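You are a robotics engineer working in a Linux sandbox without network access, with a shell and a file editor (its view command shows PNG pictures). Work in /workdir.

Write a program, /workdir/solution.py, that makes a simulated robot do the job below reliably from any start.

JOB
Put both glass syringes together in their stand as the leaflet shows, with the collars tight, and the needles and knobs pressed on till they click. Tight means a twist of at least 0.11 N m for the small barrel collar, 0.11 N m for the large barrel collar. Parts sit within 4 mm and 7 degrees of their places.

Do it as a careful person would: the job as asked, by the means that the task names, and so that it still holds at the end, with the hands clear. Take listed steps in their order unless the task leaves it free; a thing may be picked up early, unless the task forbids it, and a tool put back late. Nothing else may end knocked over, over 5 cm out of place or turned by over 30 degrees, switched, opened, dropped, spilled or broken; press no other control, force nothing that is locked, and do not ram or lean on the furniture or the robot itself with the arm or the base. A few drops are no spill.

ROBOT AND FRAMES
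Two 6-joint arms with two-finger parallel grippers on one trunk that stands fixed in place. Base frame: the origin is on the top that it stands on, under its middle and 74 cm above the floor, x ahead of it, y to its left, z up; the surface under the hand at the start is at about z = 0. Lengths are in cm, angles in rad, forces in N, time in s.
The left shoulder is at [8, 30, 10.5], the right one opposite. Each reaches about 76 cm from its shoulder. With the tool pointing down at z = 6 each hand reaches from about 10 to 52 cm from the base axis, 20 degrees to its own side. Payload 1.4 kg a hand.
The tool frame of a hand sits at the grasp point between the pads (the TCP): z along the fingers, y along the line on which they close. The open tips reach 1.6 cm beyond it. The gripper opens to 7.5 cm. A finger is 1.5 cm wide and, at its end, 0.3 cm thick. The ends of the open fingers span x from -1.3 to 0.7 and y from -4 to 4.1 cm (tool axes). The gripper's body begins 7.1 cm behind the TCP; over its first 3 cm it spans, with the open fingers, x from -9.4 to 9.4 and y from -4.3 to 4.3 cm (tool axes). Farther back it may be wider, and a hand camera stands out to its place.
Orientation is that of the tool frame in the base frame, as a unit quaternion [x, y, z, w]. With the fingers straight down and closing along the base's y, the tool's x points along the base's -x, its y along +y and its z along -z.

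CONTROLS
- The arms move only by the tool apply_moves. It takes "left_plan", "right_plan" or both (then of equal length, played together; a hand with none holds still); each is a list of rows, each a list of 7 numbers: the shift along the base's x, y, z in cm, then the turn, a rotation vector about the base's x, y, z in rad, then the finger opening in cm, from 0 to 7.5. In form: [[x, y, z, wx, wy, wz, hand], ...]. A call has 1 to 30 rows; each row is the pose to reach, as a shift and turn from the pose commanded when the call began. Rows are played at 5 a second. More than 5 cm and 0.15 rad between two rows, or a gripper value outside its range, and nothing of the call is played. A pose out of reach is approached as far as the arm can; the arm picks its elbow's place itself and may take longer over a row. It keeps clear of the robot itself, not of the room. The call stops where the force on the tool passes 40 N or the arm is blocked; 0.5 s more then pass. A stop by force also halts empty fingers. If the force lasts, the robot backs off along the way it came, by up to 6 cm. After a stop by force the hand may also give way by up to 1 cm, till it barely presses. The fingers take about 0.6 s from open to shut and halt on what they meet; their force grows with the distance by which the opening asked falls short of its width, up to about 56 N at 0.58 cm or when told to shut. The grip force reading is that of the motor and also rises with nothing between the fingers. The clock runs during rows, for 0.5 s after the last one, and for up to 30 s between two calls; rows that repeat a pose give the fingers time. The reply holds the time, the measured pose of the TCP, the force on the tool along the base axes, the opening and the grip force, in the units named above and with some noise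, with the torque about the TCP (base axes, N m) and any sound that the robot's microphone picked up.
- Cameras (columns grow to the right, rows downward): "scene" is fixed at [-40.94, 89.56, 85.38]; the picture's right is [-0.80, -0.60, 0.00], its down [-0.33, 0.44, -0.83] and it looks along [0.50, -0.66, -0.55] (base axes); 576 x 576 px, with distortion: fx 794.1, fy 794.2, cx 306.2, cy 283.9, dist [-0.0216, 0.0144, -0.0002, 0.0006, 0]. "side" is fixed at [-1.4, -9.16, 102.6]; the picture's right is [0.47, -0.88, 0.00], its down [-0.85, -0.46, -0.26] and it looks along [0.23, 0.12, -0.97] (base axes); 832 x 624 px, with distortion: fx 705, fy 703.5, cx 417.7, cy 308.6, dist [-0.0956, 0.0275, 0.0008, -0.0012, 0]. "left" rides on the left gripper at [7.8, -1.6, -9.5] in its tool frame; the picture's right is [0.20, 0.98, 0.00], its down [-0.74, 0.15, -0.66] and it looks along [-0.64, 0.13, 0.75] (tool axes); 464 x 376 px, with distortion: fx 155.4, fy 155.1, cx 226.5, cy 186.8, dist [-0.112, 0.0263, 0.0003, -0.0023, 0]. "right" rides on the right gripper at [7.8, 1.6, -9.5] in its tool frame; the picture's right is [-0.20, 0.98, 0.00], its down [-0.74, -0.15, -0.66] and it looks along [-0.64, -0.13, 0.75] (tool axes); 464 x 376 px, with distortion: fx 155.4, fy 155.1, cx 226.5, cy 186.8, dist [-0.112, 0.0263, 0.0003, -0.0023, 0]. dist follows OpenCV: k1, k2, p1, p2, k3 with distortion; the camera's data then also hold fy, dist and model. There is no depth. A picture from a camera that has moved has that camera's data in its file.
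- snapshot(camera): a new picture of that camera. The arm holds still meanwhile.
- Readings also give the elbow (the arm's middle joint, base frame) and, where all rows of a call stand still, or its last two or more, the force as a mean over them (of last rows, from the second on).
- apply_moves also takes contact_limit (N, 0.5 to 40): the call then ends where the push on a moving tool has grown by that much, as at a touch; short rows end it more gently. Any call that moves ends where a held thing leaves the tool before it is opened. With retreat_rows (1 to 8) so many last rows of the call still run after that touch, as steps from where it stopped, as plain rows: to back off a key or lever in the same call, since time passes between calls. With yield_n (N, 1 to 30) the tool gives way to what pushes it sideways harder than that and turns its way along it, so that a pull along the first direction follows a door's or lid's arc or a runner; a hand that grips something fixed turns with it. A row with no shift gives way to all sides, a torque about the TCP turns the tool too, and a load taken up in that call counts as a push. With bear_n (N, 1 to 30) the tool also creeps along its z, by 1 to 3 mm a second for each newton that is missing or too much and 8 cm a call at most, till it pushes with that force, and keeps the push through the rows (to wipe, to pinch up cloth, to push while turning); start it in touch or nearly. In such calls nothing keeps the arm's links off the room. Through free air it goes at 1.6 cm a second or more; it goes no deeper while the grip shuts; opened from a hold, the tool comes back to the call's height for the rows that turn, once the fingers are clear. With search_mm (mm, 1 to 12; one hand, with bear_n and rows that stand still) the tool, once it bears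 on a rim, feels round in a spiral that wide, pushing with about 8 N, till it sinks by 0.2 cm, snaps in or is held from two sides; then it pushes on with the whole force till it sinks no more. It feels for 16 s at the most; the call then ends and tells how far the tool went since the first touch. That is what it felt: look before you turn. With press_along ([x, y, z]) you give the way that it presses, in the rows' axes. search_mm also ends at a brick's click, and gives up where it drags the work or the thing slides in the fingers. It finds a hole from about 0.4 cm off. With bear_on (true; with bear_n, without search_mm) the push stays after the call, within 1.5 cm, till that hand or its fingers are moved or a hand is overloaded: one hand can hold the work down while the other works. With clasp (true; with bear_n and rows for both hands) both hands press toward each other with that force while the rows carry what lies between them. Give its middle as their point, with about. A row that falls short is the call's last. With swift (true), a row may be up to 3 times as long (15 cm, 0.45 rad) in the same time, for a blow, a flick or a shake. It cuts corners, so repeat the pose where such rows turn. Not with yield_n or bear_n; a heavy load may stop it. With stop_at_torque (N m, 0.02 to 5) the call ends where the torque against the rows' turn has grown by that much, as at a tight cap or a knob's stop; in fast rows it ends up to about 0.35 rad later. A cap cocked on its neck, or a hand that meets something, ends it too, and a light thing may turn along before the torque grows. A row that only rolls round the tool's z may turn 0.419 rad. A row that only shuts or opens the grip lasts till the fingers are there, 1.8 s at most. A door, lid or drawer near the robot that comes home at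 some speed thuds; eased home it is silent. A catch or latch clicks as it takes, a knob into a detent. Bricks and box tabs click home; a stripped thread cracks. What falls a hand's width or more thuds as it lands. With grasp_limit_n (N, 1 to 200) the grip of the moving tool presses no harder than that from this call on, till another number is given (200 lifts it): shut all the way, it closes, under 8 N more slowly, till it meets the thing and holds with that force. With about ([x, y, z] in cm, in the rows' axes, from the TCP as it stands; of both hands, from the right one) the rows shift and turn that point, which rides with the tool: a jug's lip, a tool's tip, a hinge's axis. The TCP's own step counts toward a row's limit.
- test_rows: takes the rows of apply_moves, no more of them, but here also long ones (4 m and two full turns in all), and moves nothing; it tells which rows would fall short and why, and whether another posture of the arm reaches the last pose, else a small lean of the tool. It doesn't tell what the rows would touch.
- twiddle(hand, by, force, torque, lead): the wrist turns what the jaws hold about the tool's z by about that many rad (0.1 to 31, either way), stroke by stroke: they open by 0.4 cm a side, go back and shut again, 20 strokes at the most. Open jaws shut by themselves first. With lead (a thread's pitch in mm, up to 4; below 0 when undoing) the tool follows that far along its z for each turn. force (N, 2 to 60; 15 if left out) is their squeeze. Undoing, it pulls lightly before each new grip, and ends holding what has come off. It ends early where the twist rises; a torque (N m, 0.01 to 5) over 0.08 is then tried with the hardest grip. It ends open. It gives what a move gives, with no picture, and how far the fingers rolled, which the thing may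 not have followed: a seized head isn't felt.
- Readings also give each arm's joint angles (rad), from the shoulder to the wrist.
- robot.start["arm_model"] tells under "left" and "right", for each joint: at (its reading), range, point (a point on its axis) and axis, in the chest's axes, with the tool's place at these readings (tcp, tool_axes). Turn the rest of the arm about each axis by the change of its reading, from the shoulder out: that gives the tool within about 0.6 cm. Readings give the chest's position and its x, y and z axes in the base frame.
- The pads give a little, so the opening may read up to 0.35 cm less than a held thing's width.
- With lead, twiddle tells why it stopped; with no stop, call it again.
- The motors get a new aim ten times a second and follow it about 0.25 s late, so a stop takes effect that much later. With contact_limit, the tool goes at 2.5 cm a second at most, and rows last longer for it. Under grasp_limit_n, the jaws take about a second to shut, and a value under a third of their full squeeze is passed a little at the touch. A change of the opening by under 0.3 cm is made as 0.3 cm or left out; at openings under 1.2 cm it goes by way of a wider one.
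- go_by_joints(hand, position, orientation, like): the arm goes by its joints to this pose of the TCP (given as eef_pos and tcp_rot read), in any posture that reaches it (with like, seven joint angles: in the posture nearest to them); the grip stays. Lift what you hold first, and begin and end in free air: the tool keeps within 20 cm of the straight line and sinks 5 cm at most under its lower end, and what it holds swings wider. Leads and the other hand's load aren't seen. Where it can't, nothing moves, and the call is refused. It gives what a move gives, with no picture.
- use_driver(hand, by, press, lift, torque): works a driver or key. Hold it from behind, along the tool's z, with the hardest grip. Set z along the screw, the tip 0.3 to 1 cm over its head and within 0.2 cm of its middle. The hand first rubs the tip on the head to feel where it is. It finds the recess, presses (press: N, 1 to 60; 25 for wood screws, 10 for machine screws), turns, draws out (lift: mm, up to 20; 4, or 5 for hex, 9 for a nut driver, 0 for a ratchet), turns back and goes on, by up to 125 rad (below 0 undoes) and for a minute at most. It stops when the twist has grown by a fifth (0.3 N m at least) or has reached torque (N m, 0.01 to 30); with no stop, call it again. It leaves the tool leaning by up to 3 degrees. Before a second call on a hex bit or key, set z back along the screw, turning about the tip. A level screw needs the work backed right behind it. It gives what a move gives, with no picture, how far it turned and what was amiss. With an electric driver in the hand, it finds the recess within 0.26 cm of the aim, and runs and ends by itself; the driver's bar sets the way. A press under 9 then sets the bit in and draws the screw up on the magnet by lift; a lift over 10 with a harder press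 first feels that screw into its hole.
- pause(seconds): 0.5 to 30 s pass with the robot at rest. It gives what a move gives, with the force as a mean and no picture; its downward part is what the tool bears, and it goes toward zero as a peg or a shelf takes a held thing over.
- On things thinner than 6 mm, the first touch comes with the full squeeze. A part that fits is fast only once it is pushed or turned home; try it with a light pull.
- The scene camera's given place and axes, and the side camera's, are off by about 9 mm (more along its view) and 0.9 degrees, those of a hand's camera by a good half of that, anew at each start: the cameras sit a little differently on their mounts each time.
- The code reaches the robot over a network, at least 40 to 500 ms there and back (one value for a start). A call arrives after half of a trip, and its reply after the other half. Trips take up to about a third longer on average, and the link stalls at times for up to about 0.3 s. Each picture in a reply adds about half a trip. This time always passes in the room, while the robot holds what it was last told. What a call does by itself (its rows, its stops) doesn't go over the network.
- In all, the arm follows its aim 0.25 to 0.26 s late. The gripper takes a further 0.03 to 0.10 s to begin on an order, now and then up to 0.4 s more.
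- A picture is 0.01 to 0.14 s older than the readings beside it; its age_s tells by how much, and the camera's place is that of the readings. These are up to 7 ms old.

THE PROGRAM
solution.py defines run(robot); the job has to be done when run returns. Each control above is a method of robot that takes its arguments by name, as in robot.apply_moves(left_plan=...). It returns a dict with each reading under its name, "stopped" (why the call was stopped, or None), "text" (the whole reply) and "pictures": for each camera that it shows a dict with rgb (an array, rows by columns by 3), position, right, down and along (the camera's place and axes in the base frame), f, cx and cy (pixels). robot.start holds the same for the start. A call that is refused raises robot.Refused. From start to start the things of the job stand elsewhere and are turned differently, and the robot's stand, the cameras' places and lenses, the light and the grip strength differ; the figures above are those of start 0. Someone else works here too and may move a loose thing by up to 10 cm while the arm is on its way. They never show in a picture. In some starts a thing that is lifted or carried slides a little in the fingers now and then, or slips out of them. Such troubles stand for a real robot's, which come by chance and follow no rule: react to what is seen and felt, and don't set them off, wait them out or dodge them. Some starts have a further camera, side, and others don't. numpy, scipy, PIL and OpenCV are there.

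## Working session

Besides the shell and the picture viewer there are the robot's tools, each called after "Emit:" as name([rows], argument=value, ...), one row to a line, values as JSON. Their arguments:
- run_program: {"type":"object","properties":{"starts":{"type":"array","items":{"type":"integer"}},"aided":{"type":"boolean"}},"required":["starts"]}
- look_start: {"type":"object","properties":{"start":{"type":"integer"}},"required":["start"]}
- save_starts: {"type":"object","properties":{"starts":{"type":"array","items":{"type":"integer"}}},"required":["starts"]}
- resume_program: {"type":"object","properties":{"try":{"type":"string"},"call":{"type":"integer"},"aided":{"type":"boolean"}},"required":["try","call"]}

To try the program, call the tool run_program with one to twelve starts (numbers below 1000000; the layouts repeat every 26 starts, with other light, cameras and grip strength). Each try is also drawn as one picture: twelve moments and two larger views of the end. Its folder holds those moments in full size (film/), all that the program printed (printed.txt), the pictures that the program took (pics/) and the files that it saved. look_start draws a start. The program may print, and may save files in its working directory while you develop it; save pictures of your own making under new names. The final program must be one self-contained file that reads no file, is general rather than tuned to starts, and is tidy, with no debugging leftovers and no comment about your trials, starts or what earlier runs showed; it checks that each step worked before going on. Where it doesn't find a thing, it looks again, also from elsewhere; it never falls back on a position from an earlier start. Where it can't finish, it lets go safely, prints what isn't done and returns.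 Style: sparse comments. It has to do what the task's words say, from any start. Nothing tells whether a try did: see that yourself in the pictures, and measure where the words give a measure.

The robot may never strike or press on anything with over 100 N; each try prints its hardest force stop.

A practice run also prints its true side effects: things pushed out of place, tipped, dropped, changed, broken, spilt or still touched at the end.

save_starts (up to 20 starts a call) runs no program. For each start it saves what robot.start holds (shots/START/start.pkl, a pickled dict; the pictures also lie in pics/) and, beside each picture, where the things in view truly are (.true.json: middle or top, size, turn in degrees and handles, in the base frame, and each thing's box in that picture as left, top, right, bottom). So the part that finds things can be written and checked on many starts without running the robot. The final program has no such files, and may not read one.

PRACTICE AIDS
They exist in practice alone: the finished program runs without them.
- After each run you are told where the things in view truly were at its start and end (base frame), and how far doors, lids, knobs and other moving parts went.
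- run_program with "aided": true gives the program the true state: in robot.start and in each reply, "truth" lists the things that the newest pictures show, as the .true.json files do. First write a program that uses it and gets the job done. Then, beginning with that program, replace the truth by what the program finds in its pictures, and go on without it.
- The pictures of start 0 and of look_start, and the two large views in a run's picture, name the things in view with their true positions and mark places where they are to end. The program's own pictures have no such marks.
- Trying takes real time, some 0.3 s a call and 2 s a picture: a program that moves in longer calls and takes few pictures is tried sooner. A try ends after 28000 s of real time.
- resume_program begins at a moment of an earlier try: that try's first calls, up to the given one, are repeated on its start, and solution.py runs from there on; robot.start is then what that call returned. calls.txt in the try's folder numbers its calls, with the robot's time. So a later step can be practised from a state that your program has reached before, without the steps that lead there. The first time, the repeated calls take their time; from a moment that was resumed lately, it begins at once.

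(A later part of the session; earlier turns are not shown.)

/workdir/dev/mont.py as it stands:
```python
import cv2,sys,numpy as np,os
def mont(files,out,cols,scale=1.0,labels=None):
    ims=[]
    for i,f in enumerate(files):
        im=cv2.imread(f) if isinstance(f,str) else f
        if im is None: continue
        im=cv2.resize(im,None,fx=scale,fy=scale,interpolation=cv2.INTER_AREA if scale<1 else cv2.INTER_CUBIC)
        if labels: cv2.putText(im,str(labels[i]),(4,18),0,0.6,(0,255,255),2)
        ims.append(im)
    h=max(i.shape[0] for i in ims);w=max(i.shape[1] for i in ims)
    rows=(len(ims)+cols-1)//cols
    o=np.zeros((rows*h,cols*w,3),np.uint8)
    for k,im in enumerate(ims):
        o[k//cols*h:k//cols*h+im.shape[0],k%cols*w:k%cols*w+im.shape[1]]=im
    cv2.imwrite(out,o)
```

View /workdir/v/a.png

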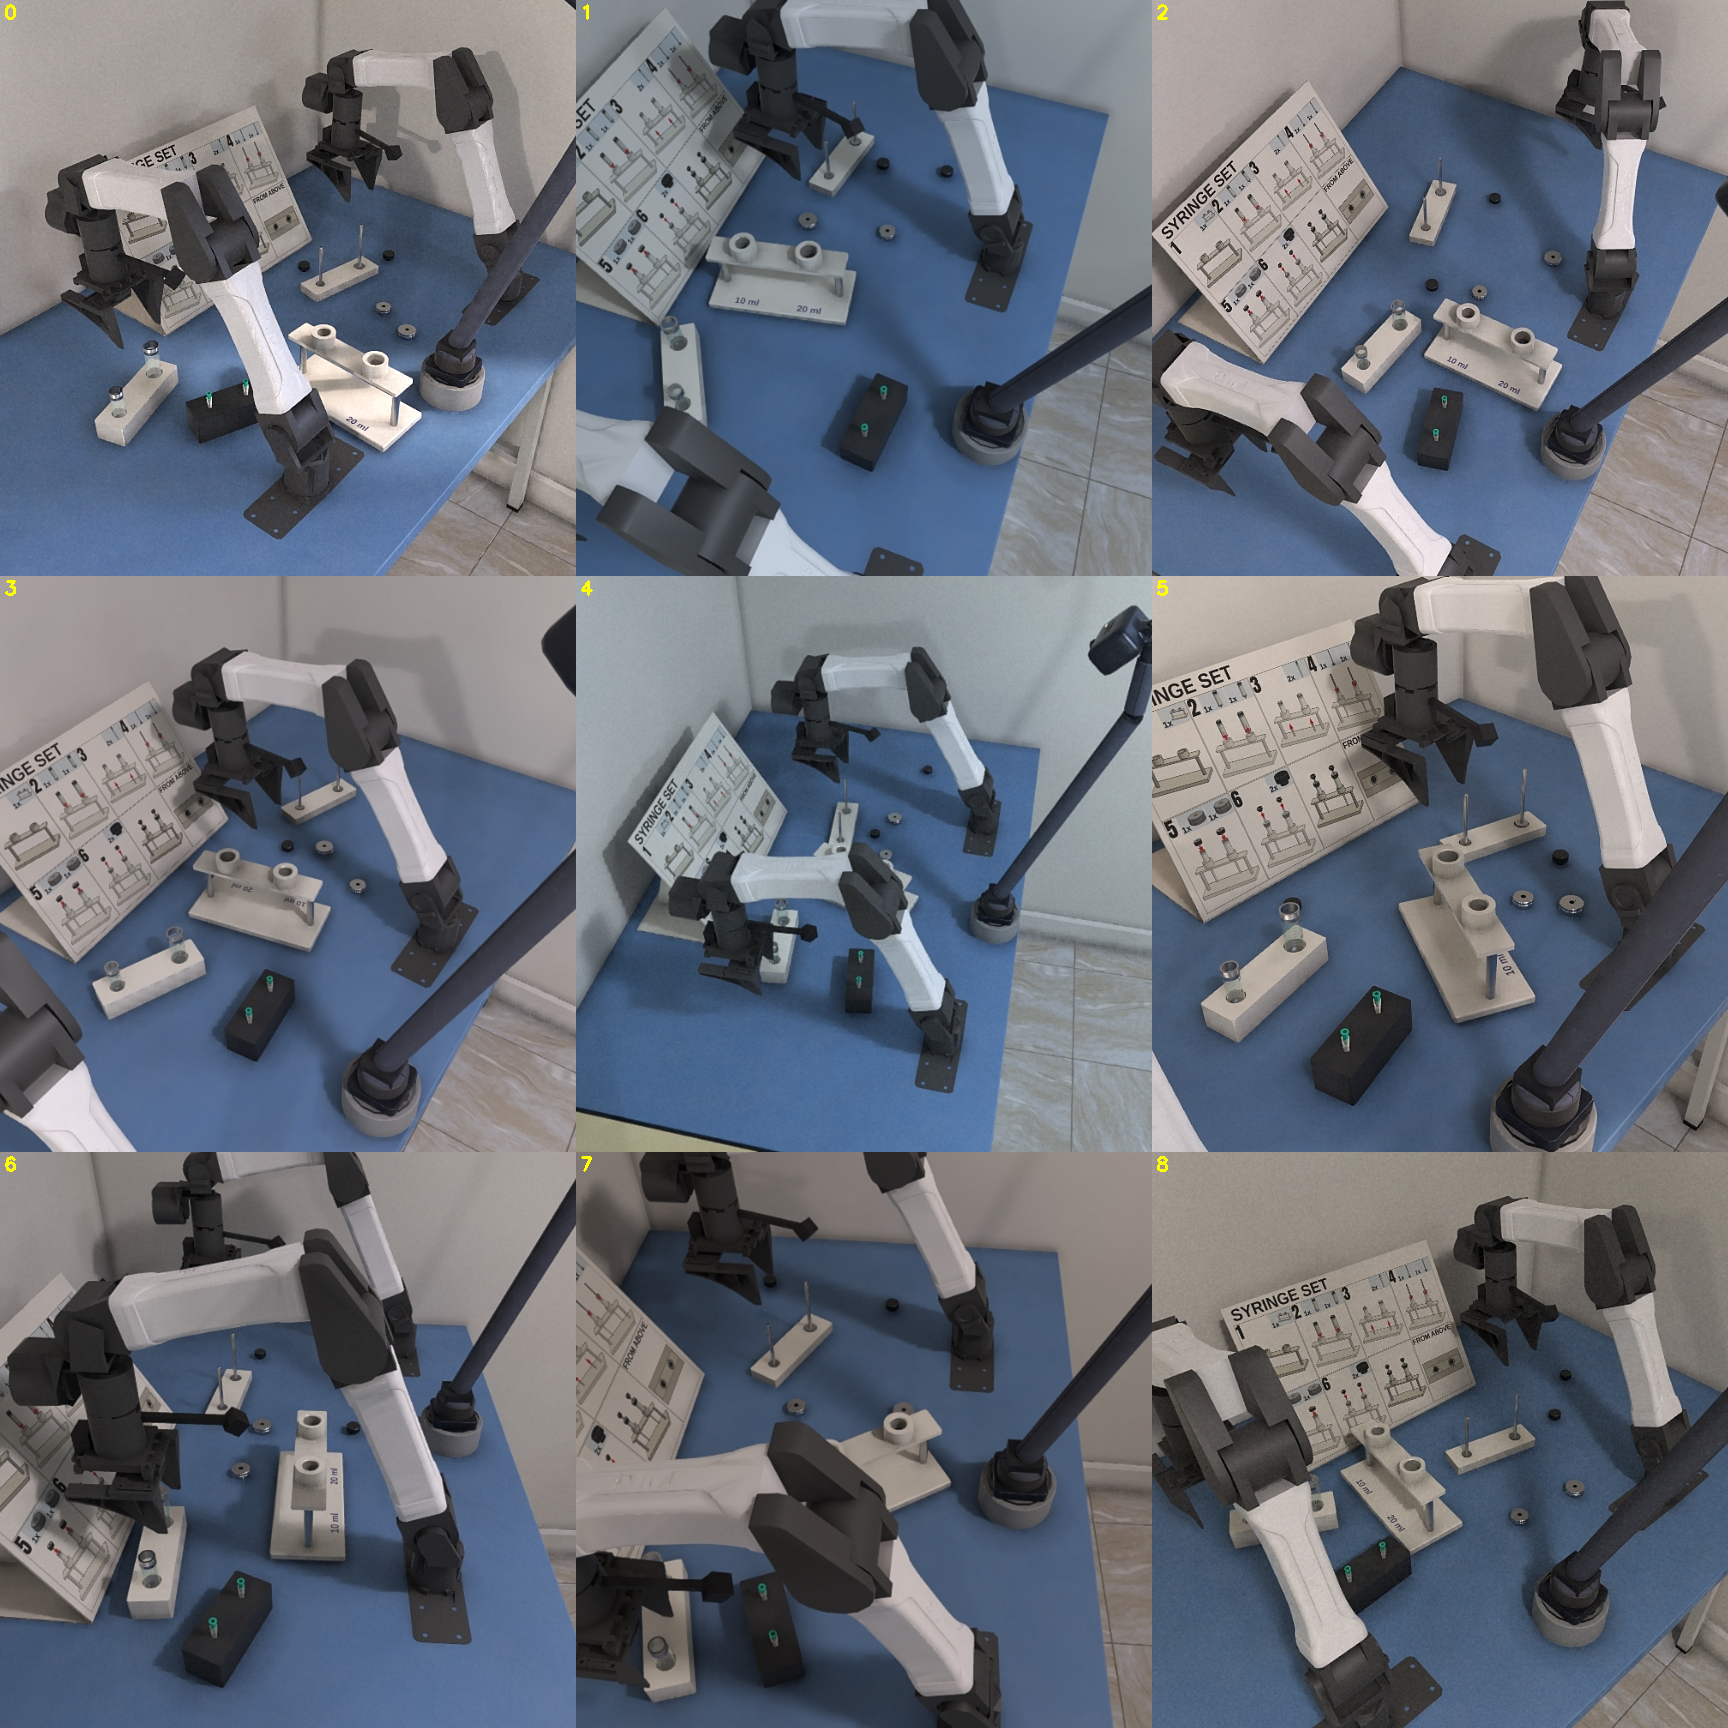

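View /workdir/v/b.png

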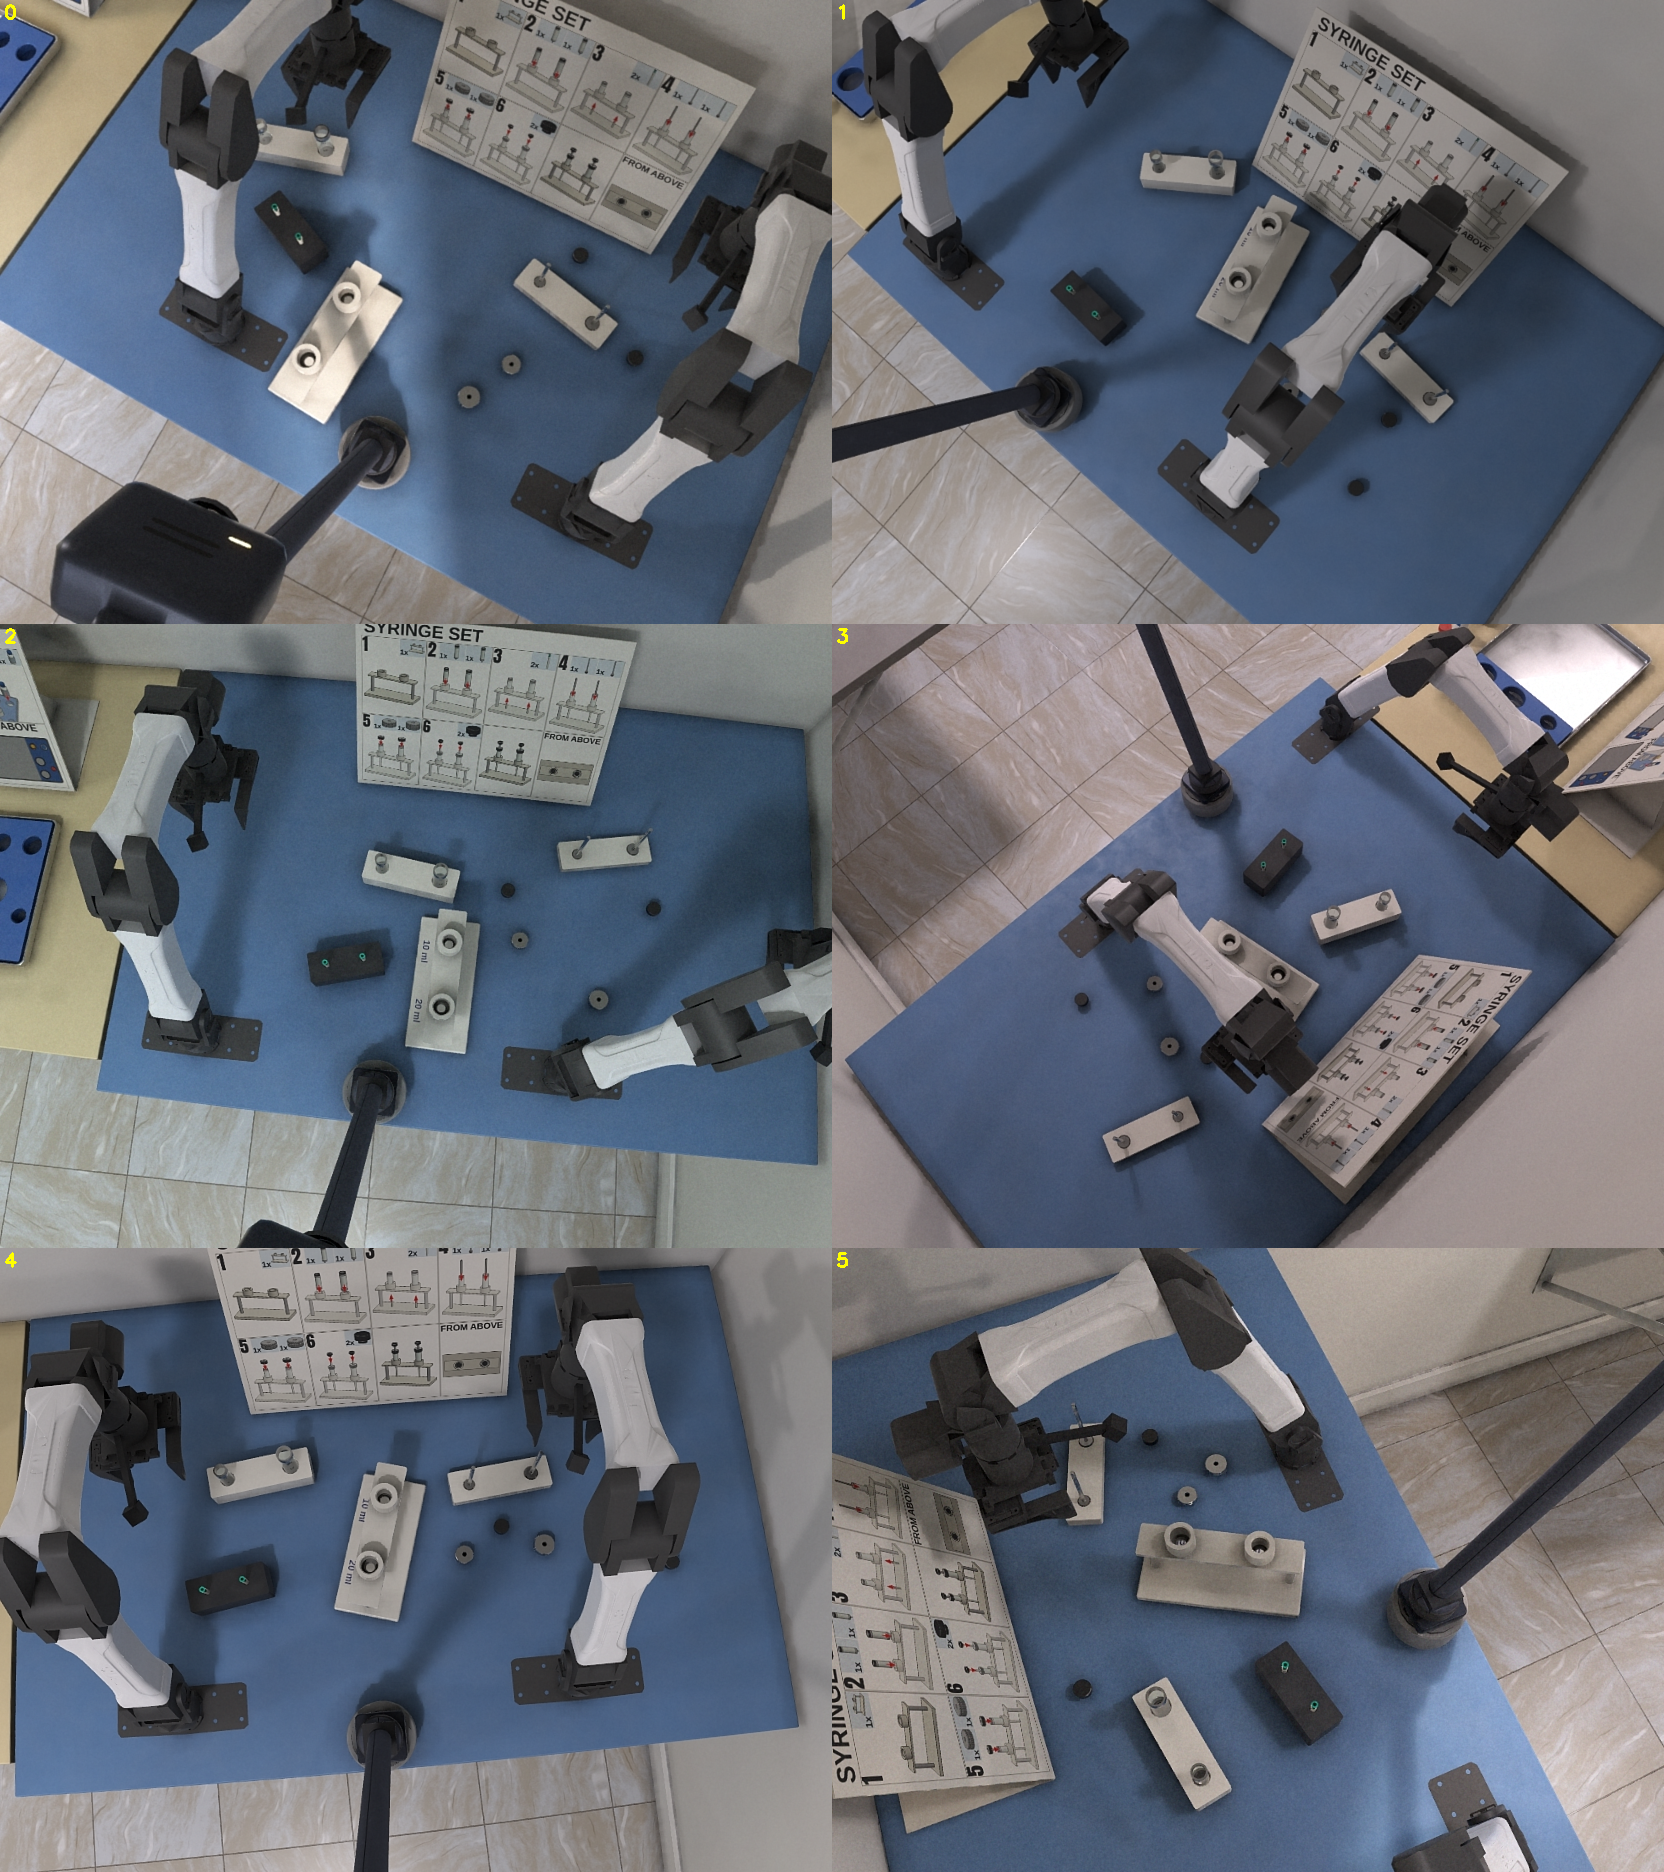

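View /workdir/v/c.png

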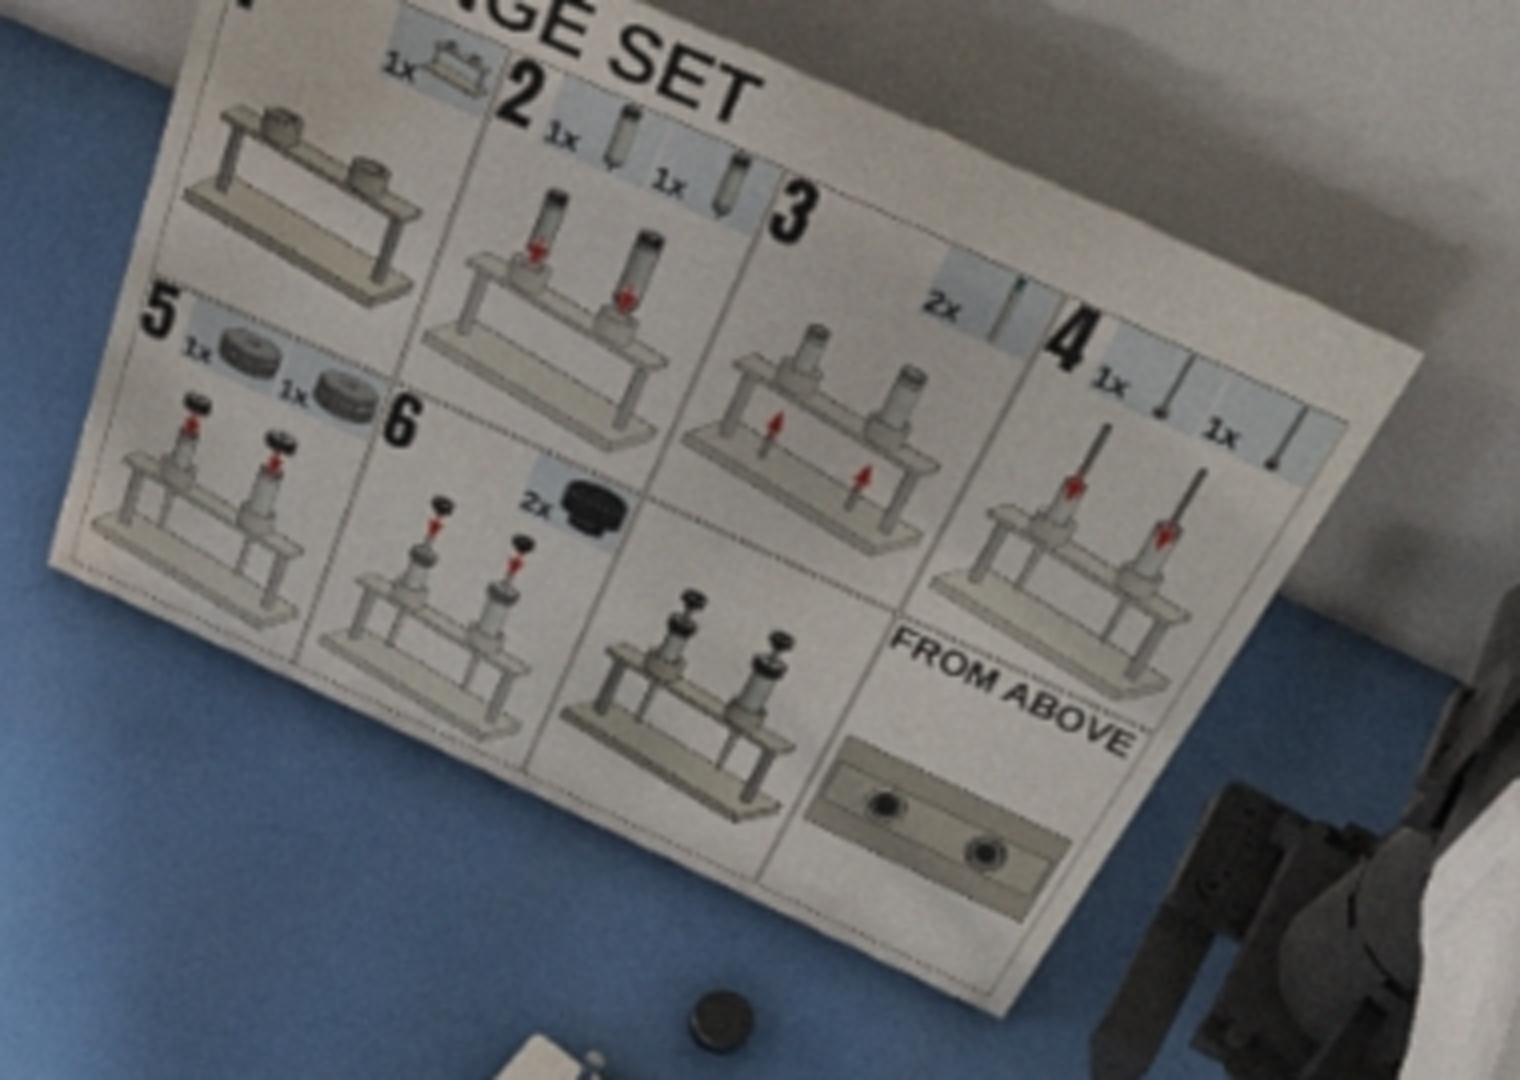

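```bash
cd /workdir; cat > dev/truth.py <<'E'
import json,glob,pickle,numpy as np
def truth(s):
    out={}
    for f in sorted(glob.glob(f'/workdir/shots/{s}/pics/*.true.json')):
        for t in json.load(open(f))['things']:
            out[(t['name'],tuple(t['centre']))]=t
    return list(out.values())
def start(s): return pickle.load(open(f'/workdir/shots/{s}/start.pkl','rb'))
E
python3 -c "
import sys;sys.path.insert(0,'dev')
from truth import *
sh={'syringe stand':'ST','small syringe barrel':'b','large syringe barrel':'B','small syringe plunger':'p','large syringe plunger':'P','capped syringe needle':'n','small barrel collar':'c','large barrel collar':'C','thumb knob':'k','barrel block':'BB','needle block':'NB','plunger block':'PB','leaflet':'L'}
for s in range(26):
    T=truth(s);d=start(s)
    T.sort(key=lambda t:list(sh).index(t['name']) if t['name'] in sh else 99)
    print(s,' '.join('%s(%.0f,%.0f%s)'%(sh.get(t['name'],t['name']),t['centre'][0],t['centre'][1],';%d'%t['yaw'] if sh.get(t['name']) in('ST','BB','NB','PB','L') else '') for t in T))
print()
for s in range(26):
    d=start(s);P=d['pictures']
    print(s,[(c,P[c]['rgb'].shape[:2],round(P[c]['f']),np.round(P[c]['position']).tolist()) for c in ('scene','side') if c in P],P['left']['rgb'].shape,P['left']['f'],P['right']['f'],d['left_eef_pos'],d['right_eef_pos'],d['chest position'])
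S={}
for s in range(26):
    for t in truth(s): S.setdefault(t['name'],set()).add((tuple(t['size']),tuple(t['foot_top_z']),t['tilt']))
for k,v in S.items(): print(k,v)
"
```

```text
0 ST(11,13;177) b(35,39) B(38,30) p(34,-10) P(32,-19) n(24,30) n(22,25) c(21,-11) C(14,-8) k(41,-13) k(30,-27) BB(36,34;-74) NB(23,28;-113) PB(33,-14;-103) L(56,-2;-90)
1 ST(37,-12;-168) b(41,13) B(46,4) p(40,-36) P(39,-46) n(15,8) n(15,2) c(26,-28) C(39,-26) k(32,-43) k(20,-46) BB(44,8;-56) NB(15,5;-94) PB(39,-41;-97) L(63,-19;-88)
2 ST(19,-9;179) b(37,3) B(36,-7) p(44,-30) P(46,-40) n(19,10) n(21,4) c(27,-21) C(19,-35) k(35,-44) k(36,-19) BB(36,-2;-98) NB(20,7;-74) PB(44,-35;-78)
3 ST(33,-18;13) b(40,7) B(36,-2) p(43,-45) P(40,-55) n(20,2) n(21,-4) c(23,-33) C(33,-38) k(39,-35) k(16,-44) BB(38,3;-114) NB(20,-1;-82) PB(42,-50;-108) L(62,-14;-86)
4 ST(28,-2;164) b(41,21) B(42,11) p(37,-16) P(38,-26) n(23,24) n(24,18) c(26,-15) C(26,-27) k(22,-47) k(30,-21) BB(41,16;-82) NB(24,21;-80) PB(38,-21;-84) L(62,-3;-90)
5 ST(23,-15;-29) b(35,10) B(37,-0) p(38,-32) P(35,-42) n(20,7) n(21,1) c(24,-28) C(18,-32) k(46,-7) k(26,-40) BB(36,5;-80) NB(20,4;-76) PB(36,-37;-108) L(62,-18;-90)
6 ST(23,18;-89) b(41,36) B(42,26) p(39,-4) P(38,-14) n(32,43) n(30,38) c(34,11) C(32,-0) k(16,-1) k(35,-25) BB(42,31;-84) NB(31,41;-112) PB(39,-10;-95) L(57,19;-91)
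7 ST(21,0;33) b(40,28) B(44,19) p(38,-22) P(33,-31) n(28,26) n(31,20) c(33,-14) C(16,-14) k(20,-39) k(42,-43) BB(42,24;-72) NB(30,23;-67) PB(35,-26;-116) L(58,1;-90)
8 ST(33,5;176) b(42,26) B(38,17) p(33,-10) P(31,-20) n(22,21) n(22,15) c(17,-7) C(15,-19) k(39,-43) k(31,-31) BB(40,22;-115) NB(22,18;-87) PB(32,-15;-102) L(58,-6;-90)
9 ST(39,14;-65) b(42,41) B(46,32) p(38,-9) P(37,-19) n(25,30) n(26,24) c(26,-1) C(19,-4) k(51,-17) k(22,7) BB(44,36;-69) NB(26,26;-84) PB(38,-14;-97) L(62,18;-87)
10 ST(38,16;-82) b(45,46) B(47,37) p(44,-4) P(46,-14) n(32,44) n(35,39) c(24,12) C(33,-8) k(22,19) k(54,-22) BB(46,42;-78) NB(34,41;-58) PB(45,-9;-84)
11 ST(28,13;167) b(36,40) B(38,30) p(40,-17) P(37,-26) n(25,34) n(24,28) c(18,-6) C(36,-9) k(30,-5) k(50,-14) BB(37,35;-80) NB(25,31;-92) PB(39,-22;-108) L(55,16;-93)
12 ST(35,3;178) b(41,24) B(37,15) p(37,-20) P(38,-30) n(15,12) n(18,7) c(28,-16) C(25,-28) k(50,-42) k(38,-41) BB(39,19;-115) NB(16,9;-55) PB(38,-25;-82) L(60,-0;-88)
13 ST(29,-1;8) b(44,26) B(42,16) p(46,-12) P(46,-22) n(20,18) n(19,12) c(33,-12) C(37,-18) k(15,-45) k(42,-37) BB(43,21;-101) NB(20,15;-99) PB(46,-17;-92) L(63,-9;-90)
14 ST(37,1;161) b(37,30) B(37,20) p(41,-22) P(44,-32) n(29,20) n(28,14) c(26,-15) C(40,-14) k(21,-29) k(19,-17) BB(37,25;-93) NB(28,17;-92) PB(42,-27;-75) L(62,-8;-89)
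15 ST(32,12;120) b(40,38) B(46,30) p(46,-9) P(45,-19) n(29,39) n(28,33) c(37,-6) C(25,-12) k(46,1) k(19,-18) BB(43,34;-55) NB(29,36;-95) PB(45,-14;-93) L(62,13;-91)
16 ST(18,7;-134) b(39,28) B(38,18) p(39,-15) P(35,-24) n(27,30) n(26,24) c(34,5) C(19,-8) k(26,-23) k(24,-8) BB(39,23;-96) NB(27,27;-97) PB(37,-19;-115) L(57,9;-95)
17 ST(38,-1;-54) b(46,25) B(47,15) p(38,-19) P(41,-28) n(20,16) n(18,10) c(25,-23) C(17,-21) k(15,-30) k(18,-6) BB(46,20;-82) NB(19,13;-111) PB(40,-24;-67) L(62,-0;-93)
18 ST(35,6;-96) b(36,32) B(41,23) p(43,-13) P(43,-23) n(28,28) n(28,22) c(15,1) C(24,-3) k(45,-4) k(20,-9) BB(38,28;-63) NB(28,25;-90) PB(43,-18;-90) L(59,10;-92)
19 ST(23,-7;-66) b(38,9) B(38,-1) p(31,-30) P(33,-40) n(27,20) n(28,14) c(32,-22) C(16,-26) k(6,-43) k(25,-37) BB(38,4;-89) NB(27,17;-86) PB(32,-35;-78) L(56,1;-84)
20 ST(36,-12;119) b(35,15) B(40,6) p(41,-36) P(37,-45) n(16,6) n(13,1) c(20,-23) C(29,-40) k(20,-54) k(50,-40) BB(38,10;-63) NB(14,4;-122) PB(39,-40;-116)
21 ST(35,12;6) b(37,37) B(40,27) p(36,-2) P(34,-12) n(26,36) n(26,30) c(22,-6) C(28,-18) k(42,2) k(36,-30) BB(38,32;-70) NB(26,33;-90) PB(35,-7;-102) L(58,-4;-92)
22 ST(42,17;75) b(43,50) B(41,40) p(37,-1) P(39,-11) n(23,42) n(24,36) c(24,11) C(18,-0) k(55,-6) k(17,-17) BB(42,45;-103) NB(23,39;-84) PB(38,-6;-78) L(62,23;-92)
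23 ST(28,6;93) b(39,28) B(40,19) p(35,-12) P(30,-21) n(28,29) n(27,23) c(23,-14) C(18,-9) k(38,10) k(39,-3) BB(40,24;-81) NB(27,26;-99) PB(32,-16;-117) L(56,10;-89)
24 ST(39,2;-171) b(37,25) B(40,15) p(44,-16) P(48,-25) n(28,24) n(26,19) c(34,-8) C(28,-27) k(26,-11) k(40,-37) BB(38,20;-78) NB(27,21;-113) PB(46,-20;-66) L(63,-4;-90)
25 ST(33,5;-176) b(45,36) B(46,26) p(35,-17) P(34,-27) n(25,27) n(25,21) c(17,-0) C(16,-11) k(39,-7) k(44,-9) BB(45,30;-84) NB(25,24;-94) PB(34,-22;-95) L(61,4;-89)

0 [('scene', (576, 576), 794, [-41.0, 90.0, 85.0]), ('side', (624, 832), 705, [-1.0, -9.0, 103.0])] (376, 464, 3) 155.4 155.4 [39.8, 29.68, 11.4] [39.47, -29.67, 12.22] [0.02, 0.0, 10.51]
1 [('scene', (576, 576), 657, [2.0, 40.0, 89.0]), ('side', (624, 832), 640, [12.0, -32.0, 103.0])] (376, 464, 3) 155.4 155.4 [39.75, 29.66, 12.48] [39.96, -29.66, 12.64] [-0.0, -0.0, 10.5]
2 [('scene', (576, 576), 794, [-11.0, 58.0, 118.0]), ('side', (624, 832), 655, [2.0, -7.0, 110.0])] (376, 464, 3) 155.4 155.4 [39.83, 29.62, 10.8] [18.81, -62.9, 11.61] [0.0, 0.01, 10.49]
3 [('scene', (576, 576), 661, [-15.0, 41.0, 80.0]), ('side', (624, 832), 770, [61.0, -44.0, 136.0])] (376, 464, 3) 155.4 155.4 [39.84, 29.67, 10.06] [39.85, -29.72, 12.69] [-0.02, -0.02, 10.5]
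4 [('scene', (576, 576), 794, [2.0, 110.0, 126.0]), ('side', (624, 832), 679, [6.0, -5.0, 104.0])] (376, 464, 3) 155.4 155.4 [39.28, 29.67, 11.24] [39.82, -29.63, 11.94] [-0.0, -0.01, 10.49]
5 [('scene', (576, 576), 794, [-26.0, 42.0, 68.0]), ('side', (624, 832), 770, [34.0, 23.0, 98.0])] (376, 464, 3) 155.4 155.4 [39.71, 29.66, 11.07] [39.59, -29.72, 11.94] [0.01, 0.01, 10.49]
6 [('scene', (576, 576), 605, [21.0, 82.0, 60.0]), ('side', (624, 832), 770, [-68.0, 188.0, 76.0])] (376, 464, 3) 155.4 155.4 [39.58, 29.66, 11.02] [39.69, -29.67, 11.87] [0.01, -0.02, 10.5]
7 [('scene', (576, 576), 714, [14.0, 58.0, 82.0]), ('side', (624, 832), 770, [-8.0, -0.0, 105.0])] (376, 464, 3) 155.4 155.4 [39.68, 29.66, 10.95] [39.74, -29.66, 11.78] [-0.01, 0.01, 10.48]
8 [('scene', (576, 576), 619, [-28.0, 44.0, 74.0]), ('side', (624, 832), 706, [-7.0, -9.0, 105.0])] (376, 464, 3) 155.4 155.4 [39.34, 29.63, 10.94] [39.87, -29.66, 11.67] [0.02, -0.0, 10.5]
9 [('scene', (576, 576), 637, [1.0, -36.0, 87.0]), ('side', (624, 832), 770, [41.0, 13.0, 137.0])] (376, 464, 3) 155.4 155.4 [39.77, 29.65, 11.0] [39.8, -29.66, 11.8] [0.01, 0.01, 10.5]
10 [('scene', (576, 576), 710, [42.0, 85.0, 70.0]), ('side', (624, 832), 719, [0.0, 5.0, 106.0])] (376, 464, 3) 155.4 155.4 [23.68, 49.94, 10.98] [39.68, -29.67, 11.89] [0.0, -0.01, 10.49]
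11 [('scene', (576, 576), 794, [-54.0, 90.0, 130.0]), ('side', (624, 832), 734, [-5.0, -7.0, 98.0])] (376, 464, 3) 155.4 155.4 [39.7, 29.67, 10.96] [39.74, -29.69, 11.8] [0.0, 0.01, 10.51]
12 [('scene', (576, 576), 794, [-29.0, 92.0, 84.0]), ('side', (624, 832), 730, [3.0, 18.0, 108.0])] (376, 464, 3) 155.4 155.4 [39.66, 29.67, 10.99] [39.72, -29.64, 11.79] [0.0, 0.01, 10.49]
13 [('scene', (576, 576), 710, [-14.0, 29.0, 87.0]), ('side', (624, 832), 588, [10.0, -30.0, 102.0])] (376, 464, 3) 155.4 155.4 [39.78, 29.66, 10.95] [39.79, -29.65, 11.8] [-0.0, 0.0, 10.51]
14 [('scene', (576, 576), 656, [43.0, 59.0, 72.0]), ('side', (624, 832), 659, [9.0, -10.0, 99.0])] (376, 464, 3) 155.4 155.4 [39.72, 29.71, 11.01] [39.68, -29.68, 11.84] [-0.01, -0.02, 10.49]
15 [('scene', (576, 576), 700, [-14.0, 54.0, 71.0]), ('side', (624, 832), 671, [10.0, -9.0, 98.0])] (376, 464, 3) 155.4 155.4 [39.75, 29.65, 11.01] [39.79, -29.71, 11.83] [-0.01, 0.01, 10.51]
16 [('scene', (576, 576), 794, [10.0, 72.0, 114.0]), ('side', (624, 832), 648, [6.0, 3.0, 102.0])] (376, 464, 3) 155.4 155.4 [39.5, 29.69, 11.3] [39.79, -29.68, 11.7] [0.01, -0.01, 10.52]
17 [('scene', (576, 576), 576, [-4.0, 63.0, 62.0]), ('side', (624, 832), 599, [12.0, 9.0, 99.0])] (376, 464, 3) 155.4 155.4 [39.64, 29.66, 11.03] [39.82, -29.7, 11.81] [-0.0, 0.01, 10.49]
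18 [('scene', (576, 576), 723, [57.0, -32.0, 87.0]), ('side', (624, 832), 770, [-4.0, -16.0, 98.0])] (376, 464, 3) 155.4 155.4 [39.66, 29.72, 10.97] [39.74, -29.65, 11.76] [-0.01, 0.0, 10.5]
19 [('scene', (576, 576), 652, [-17.0, 26.0, 91.0]), ('side', (624, 832), 770, [26.0, 23.0, 139.0])] (376, 464, 3) 155.4 155.4 [39.63, 29.69, 11.02] [39.73, -29.65, 11.86] [-0.01, -0.01, 10.51]
20 [('scene', (576, 576), 794, [-23.0, 37.0, 84.0]), ('side', (624, 832), 676, [2.0, -10.0, 112.0])] (376, 464, 3) 155.4 155.4 [39.9, 29.66, 10.93] [18.82, -62.73, 11.75] [-0.0, -0.0, 10.49]
21 [('scene', (576, 576), 630, [-19.0, 48.0, 78.0]), ('side', (624, 832), 678, [20.0, -10.0, 104.0])] (376, 464, 3) 155.4 155.4 [39.6, 29.69, 11.01] [39.76, -29.68, 11.82] [-0.0, 0.01, 10.51]
22 [('scene', (576, 576), 583, [62.0, 52.0, 89.0]), ('side', (624, 832), 770, [-8.0, 31.0, 135.0])] (376, 464, 3) 155.4 155.4 [39.69, 29.64, 10.97] [39.86, -29.71, 11.74] [0.01, -0.01, 10.5]
23 [('scene', (576, 576), 733, [-9.0, -40.0, 83.0]), ('side', (624, 832), 770, [-24.0, 5.0, 126.0])] (376, 464, 3) 155.4 155.4 [39.7, 29.68, 10.96] [39.76, -29.67, 11.73] [-0.0, -0.01, 10.51]
24 [('scene', (576, 576), 794, [-2.0, 7.0, 135.0]), ('side', (624, 832), 729, [47.0, 5.0, 101.0])] (376, 464, 3) 155.4 155.4 [39.73, 29.65, 11.01] [39.7, -29.63, 11.88] [0.0, 0.01, 10.51]
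25 [('scene', (576, 576), 295, [-9.0, 0.0, 62.0]), ('side', (624, 832), 613, [12.0, 3.0, 104.0])] (376, 464, 3) 155.4 155.4 [39.38, 29.71, 11.08] [39.75, -29.63, 11.85] [-0.01, 0.01, 10.51]
syringe stand {((22.0, 10.0, 11.8), (0.0, 11.8), 0)}
small syringe barrel {((2.0, 2.0, 7.4), (0.4, 7.8), 180)}
small syringe plunger {((1.5, 1.5, 9.2), (0.6, 9.8), 0)}
large syringe barrel {((2.4, 2.4, 8.6), (0.4, 9.0), 180)}
large syringe plunger {((1.9, 1.9, 10.4), (0.6, 11.0), 0)}
capped syringe needle {((0.8, 0.8, 6.3), (0.6, 6.9), 180)}
small barrel collar {((2.8, 2.8, 1.3), (0.0, 1.3), 180)}
thumb knob {((2.4, 2.4, 1.6), (0.0, 1.6), 0)}
large barrel collar {((3.2, 3.2, 1.3), (0.0, 1.3), 180)}
barrel block {((16.0, 5.0, 3.4), (0.0, 3.4), 0)}
needle block {((12.0, 5.0, 4.4), (0.0, 4.4), 0)}
plunger block {((16.0, 5.0, 1.6), (0.0, 1.6), 0)}
leaflet {((42.0, 19.3, 26.5), (0.0, 26.5), 0)}
```

Emit:
look_start(start=5)

```text
t: 0.0
left_eef_pos: [39.71, 29.66, 11.07]
left_tcp_rot: [0.0, 1.0, -0.003, -0.012]
left_ft_force: [0.0, -0.4, 0.4]
left_wrist_torque: [-0.03, -0.01, -0.01]
left_opening: 7.5
left_grasp_force: 0.0
left_joint angles: [0.007, 0.45, 0.0, 1.332, 1.382, 1.566, 0.007]
left_elbow: [19.5, 29.91, 34.32]
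right_eef_pos: [39.59, -29.72, 11.94]
right_tcp_rot: [0.001, 1.0, 0.001, -0.021]
right_ft_force: [0.5, -0.1, -0.3]
right_wrist_torque: [0.0, -0.03, -0.02]
right_opening: 7.5
right_grasp_force: 0.2
right_joint angles: [0.007, 0.464, 0.0, 1.281, 1.438, 1.567, 0.007]
right_elbow: [19.81, -29.89, 34.09]
chest position: [0.01, 0.01, 10.49]
chest axes: [[1.0, 0.0, 0.0], [0.0, 1.0, 0.0], [0.0, 0.0, 1.0]]
pictures: runs/003_start5/pics/000_scene.png, runs/003_start5/pics/000_right.png, runs/003_start5/pics/000_left.png, runs/003_start5/pics/000_side.png
```

```bash
cd /workdir; python3 -c "
import sys;sys.path.insert(0,'dev')
from mont import *
mont([f'shots/{i}/pics/000_scene.png' for i in range(9,18)],'v/a.png',3,1,list(range(9,18)))
mont([f'shots/{i}/pics/000_scene.png' for i in range(18,26)],'v/b.png',3,1,list(range(18,26)))
"
```

```text
(no output)
```

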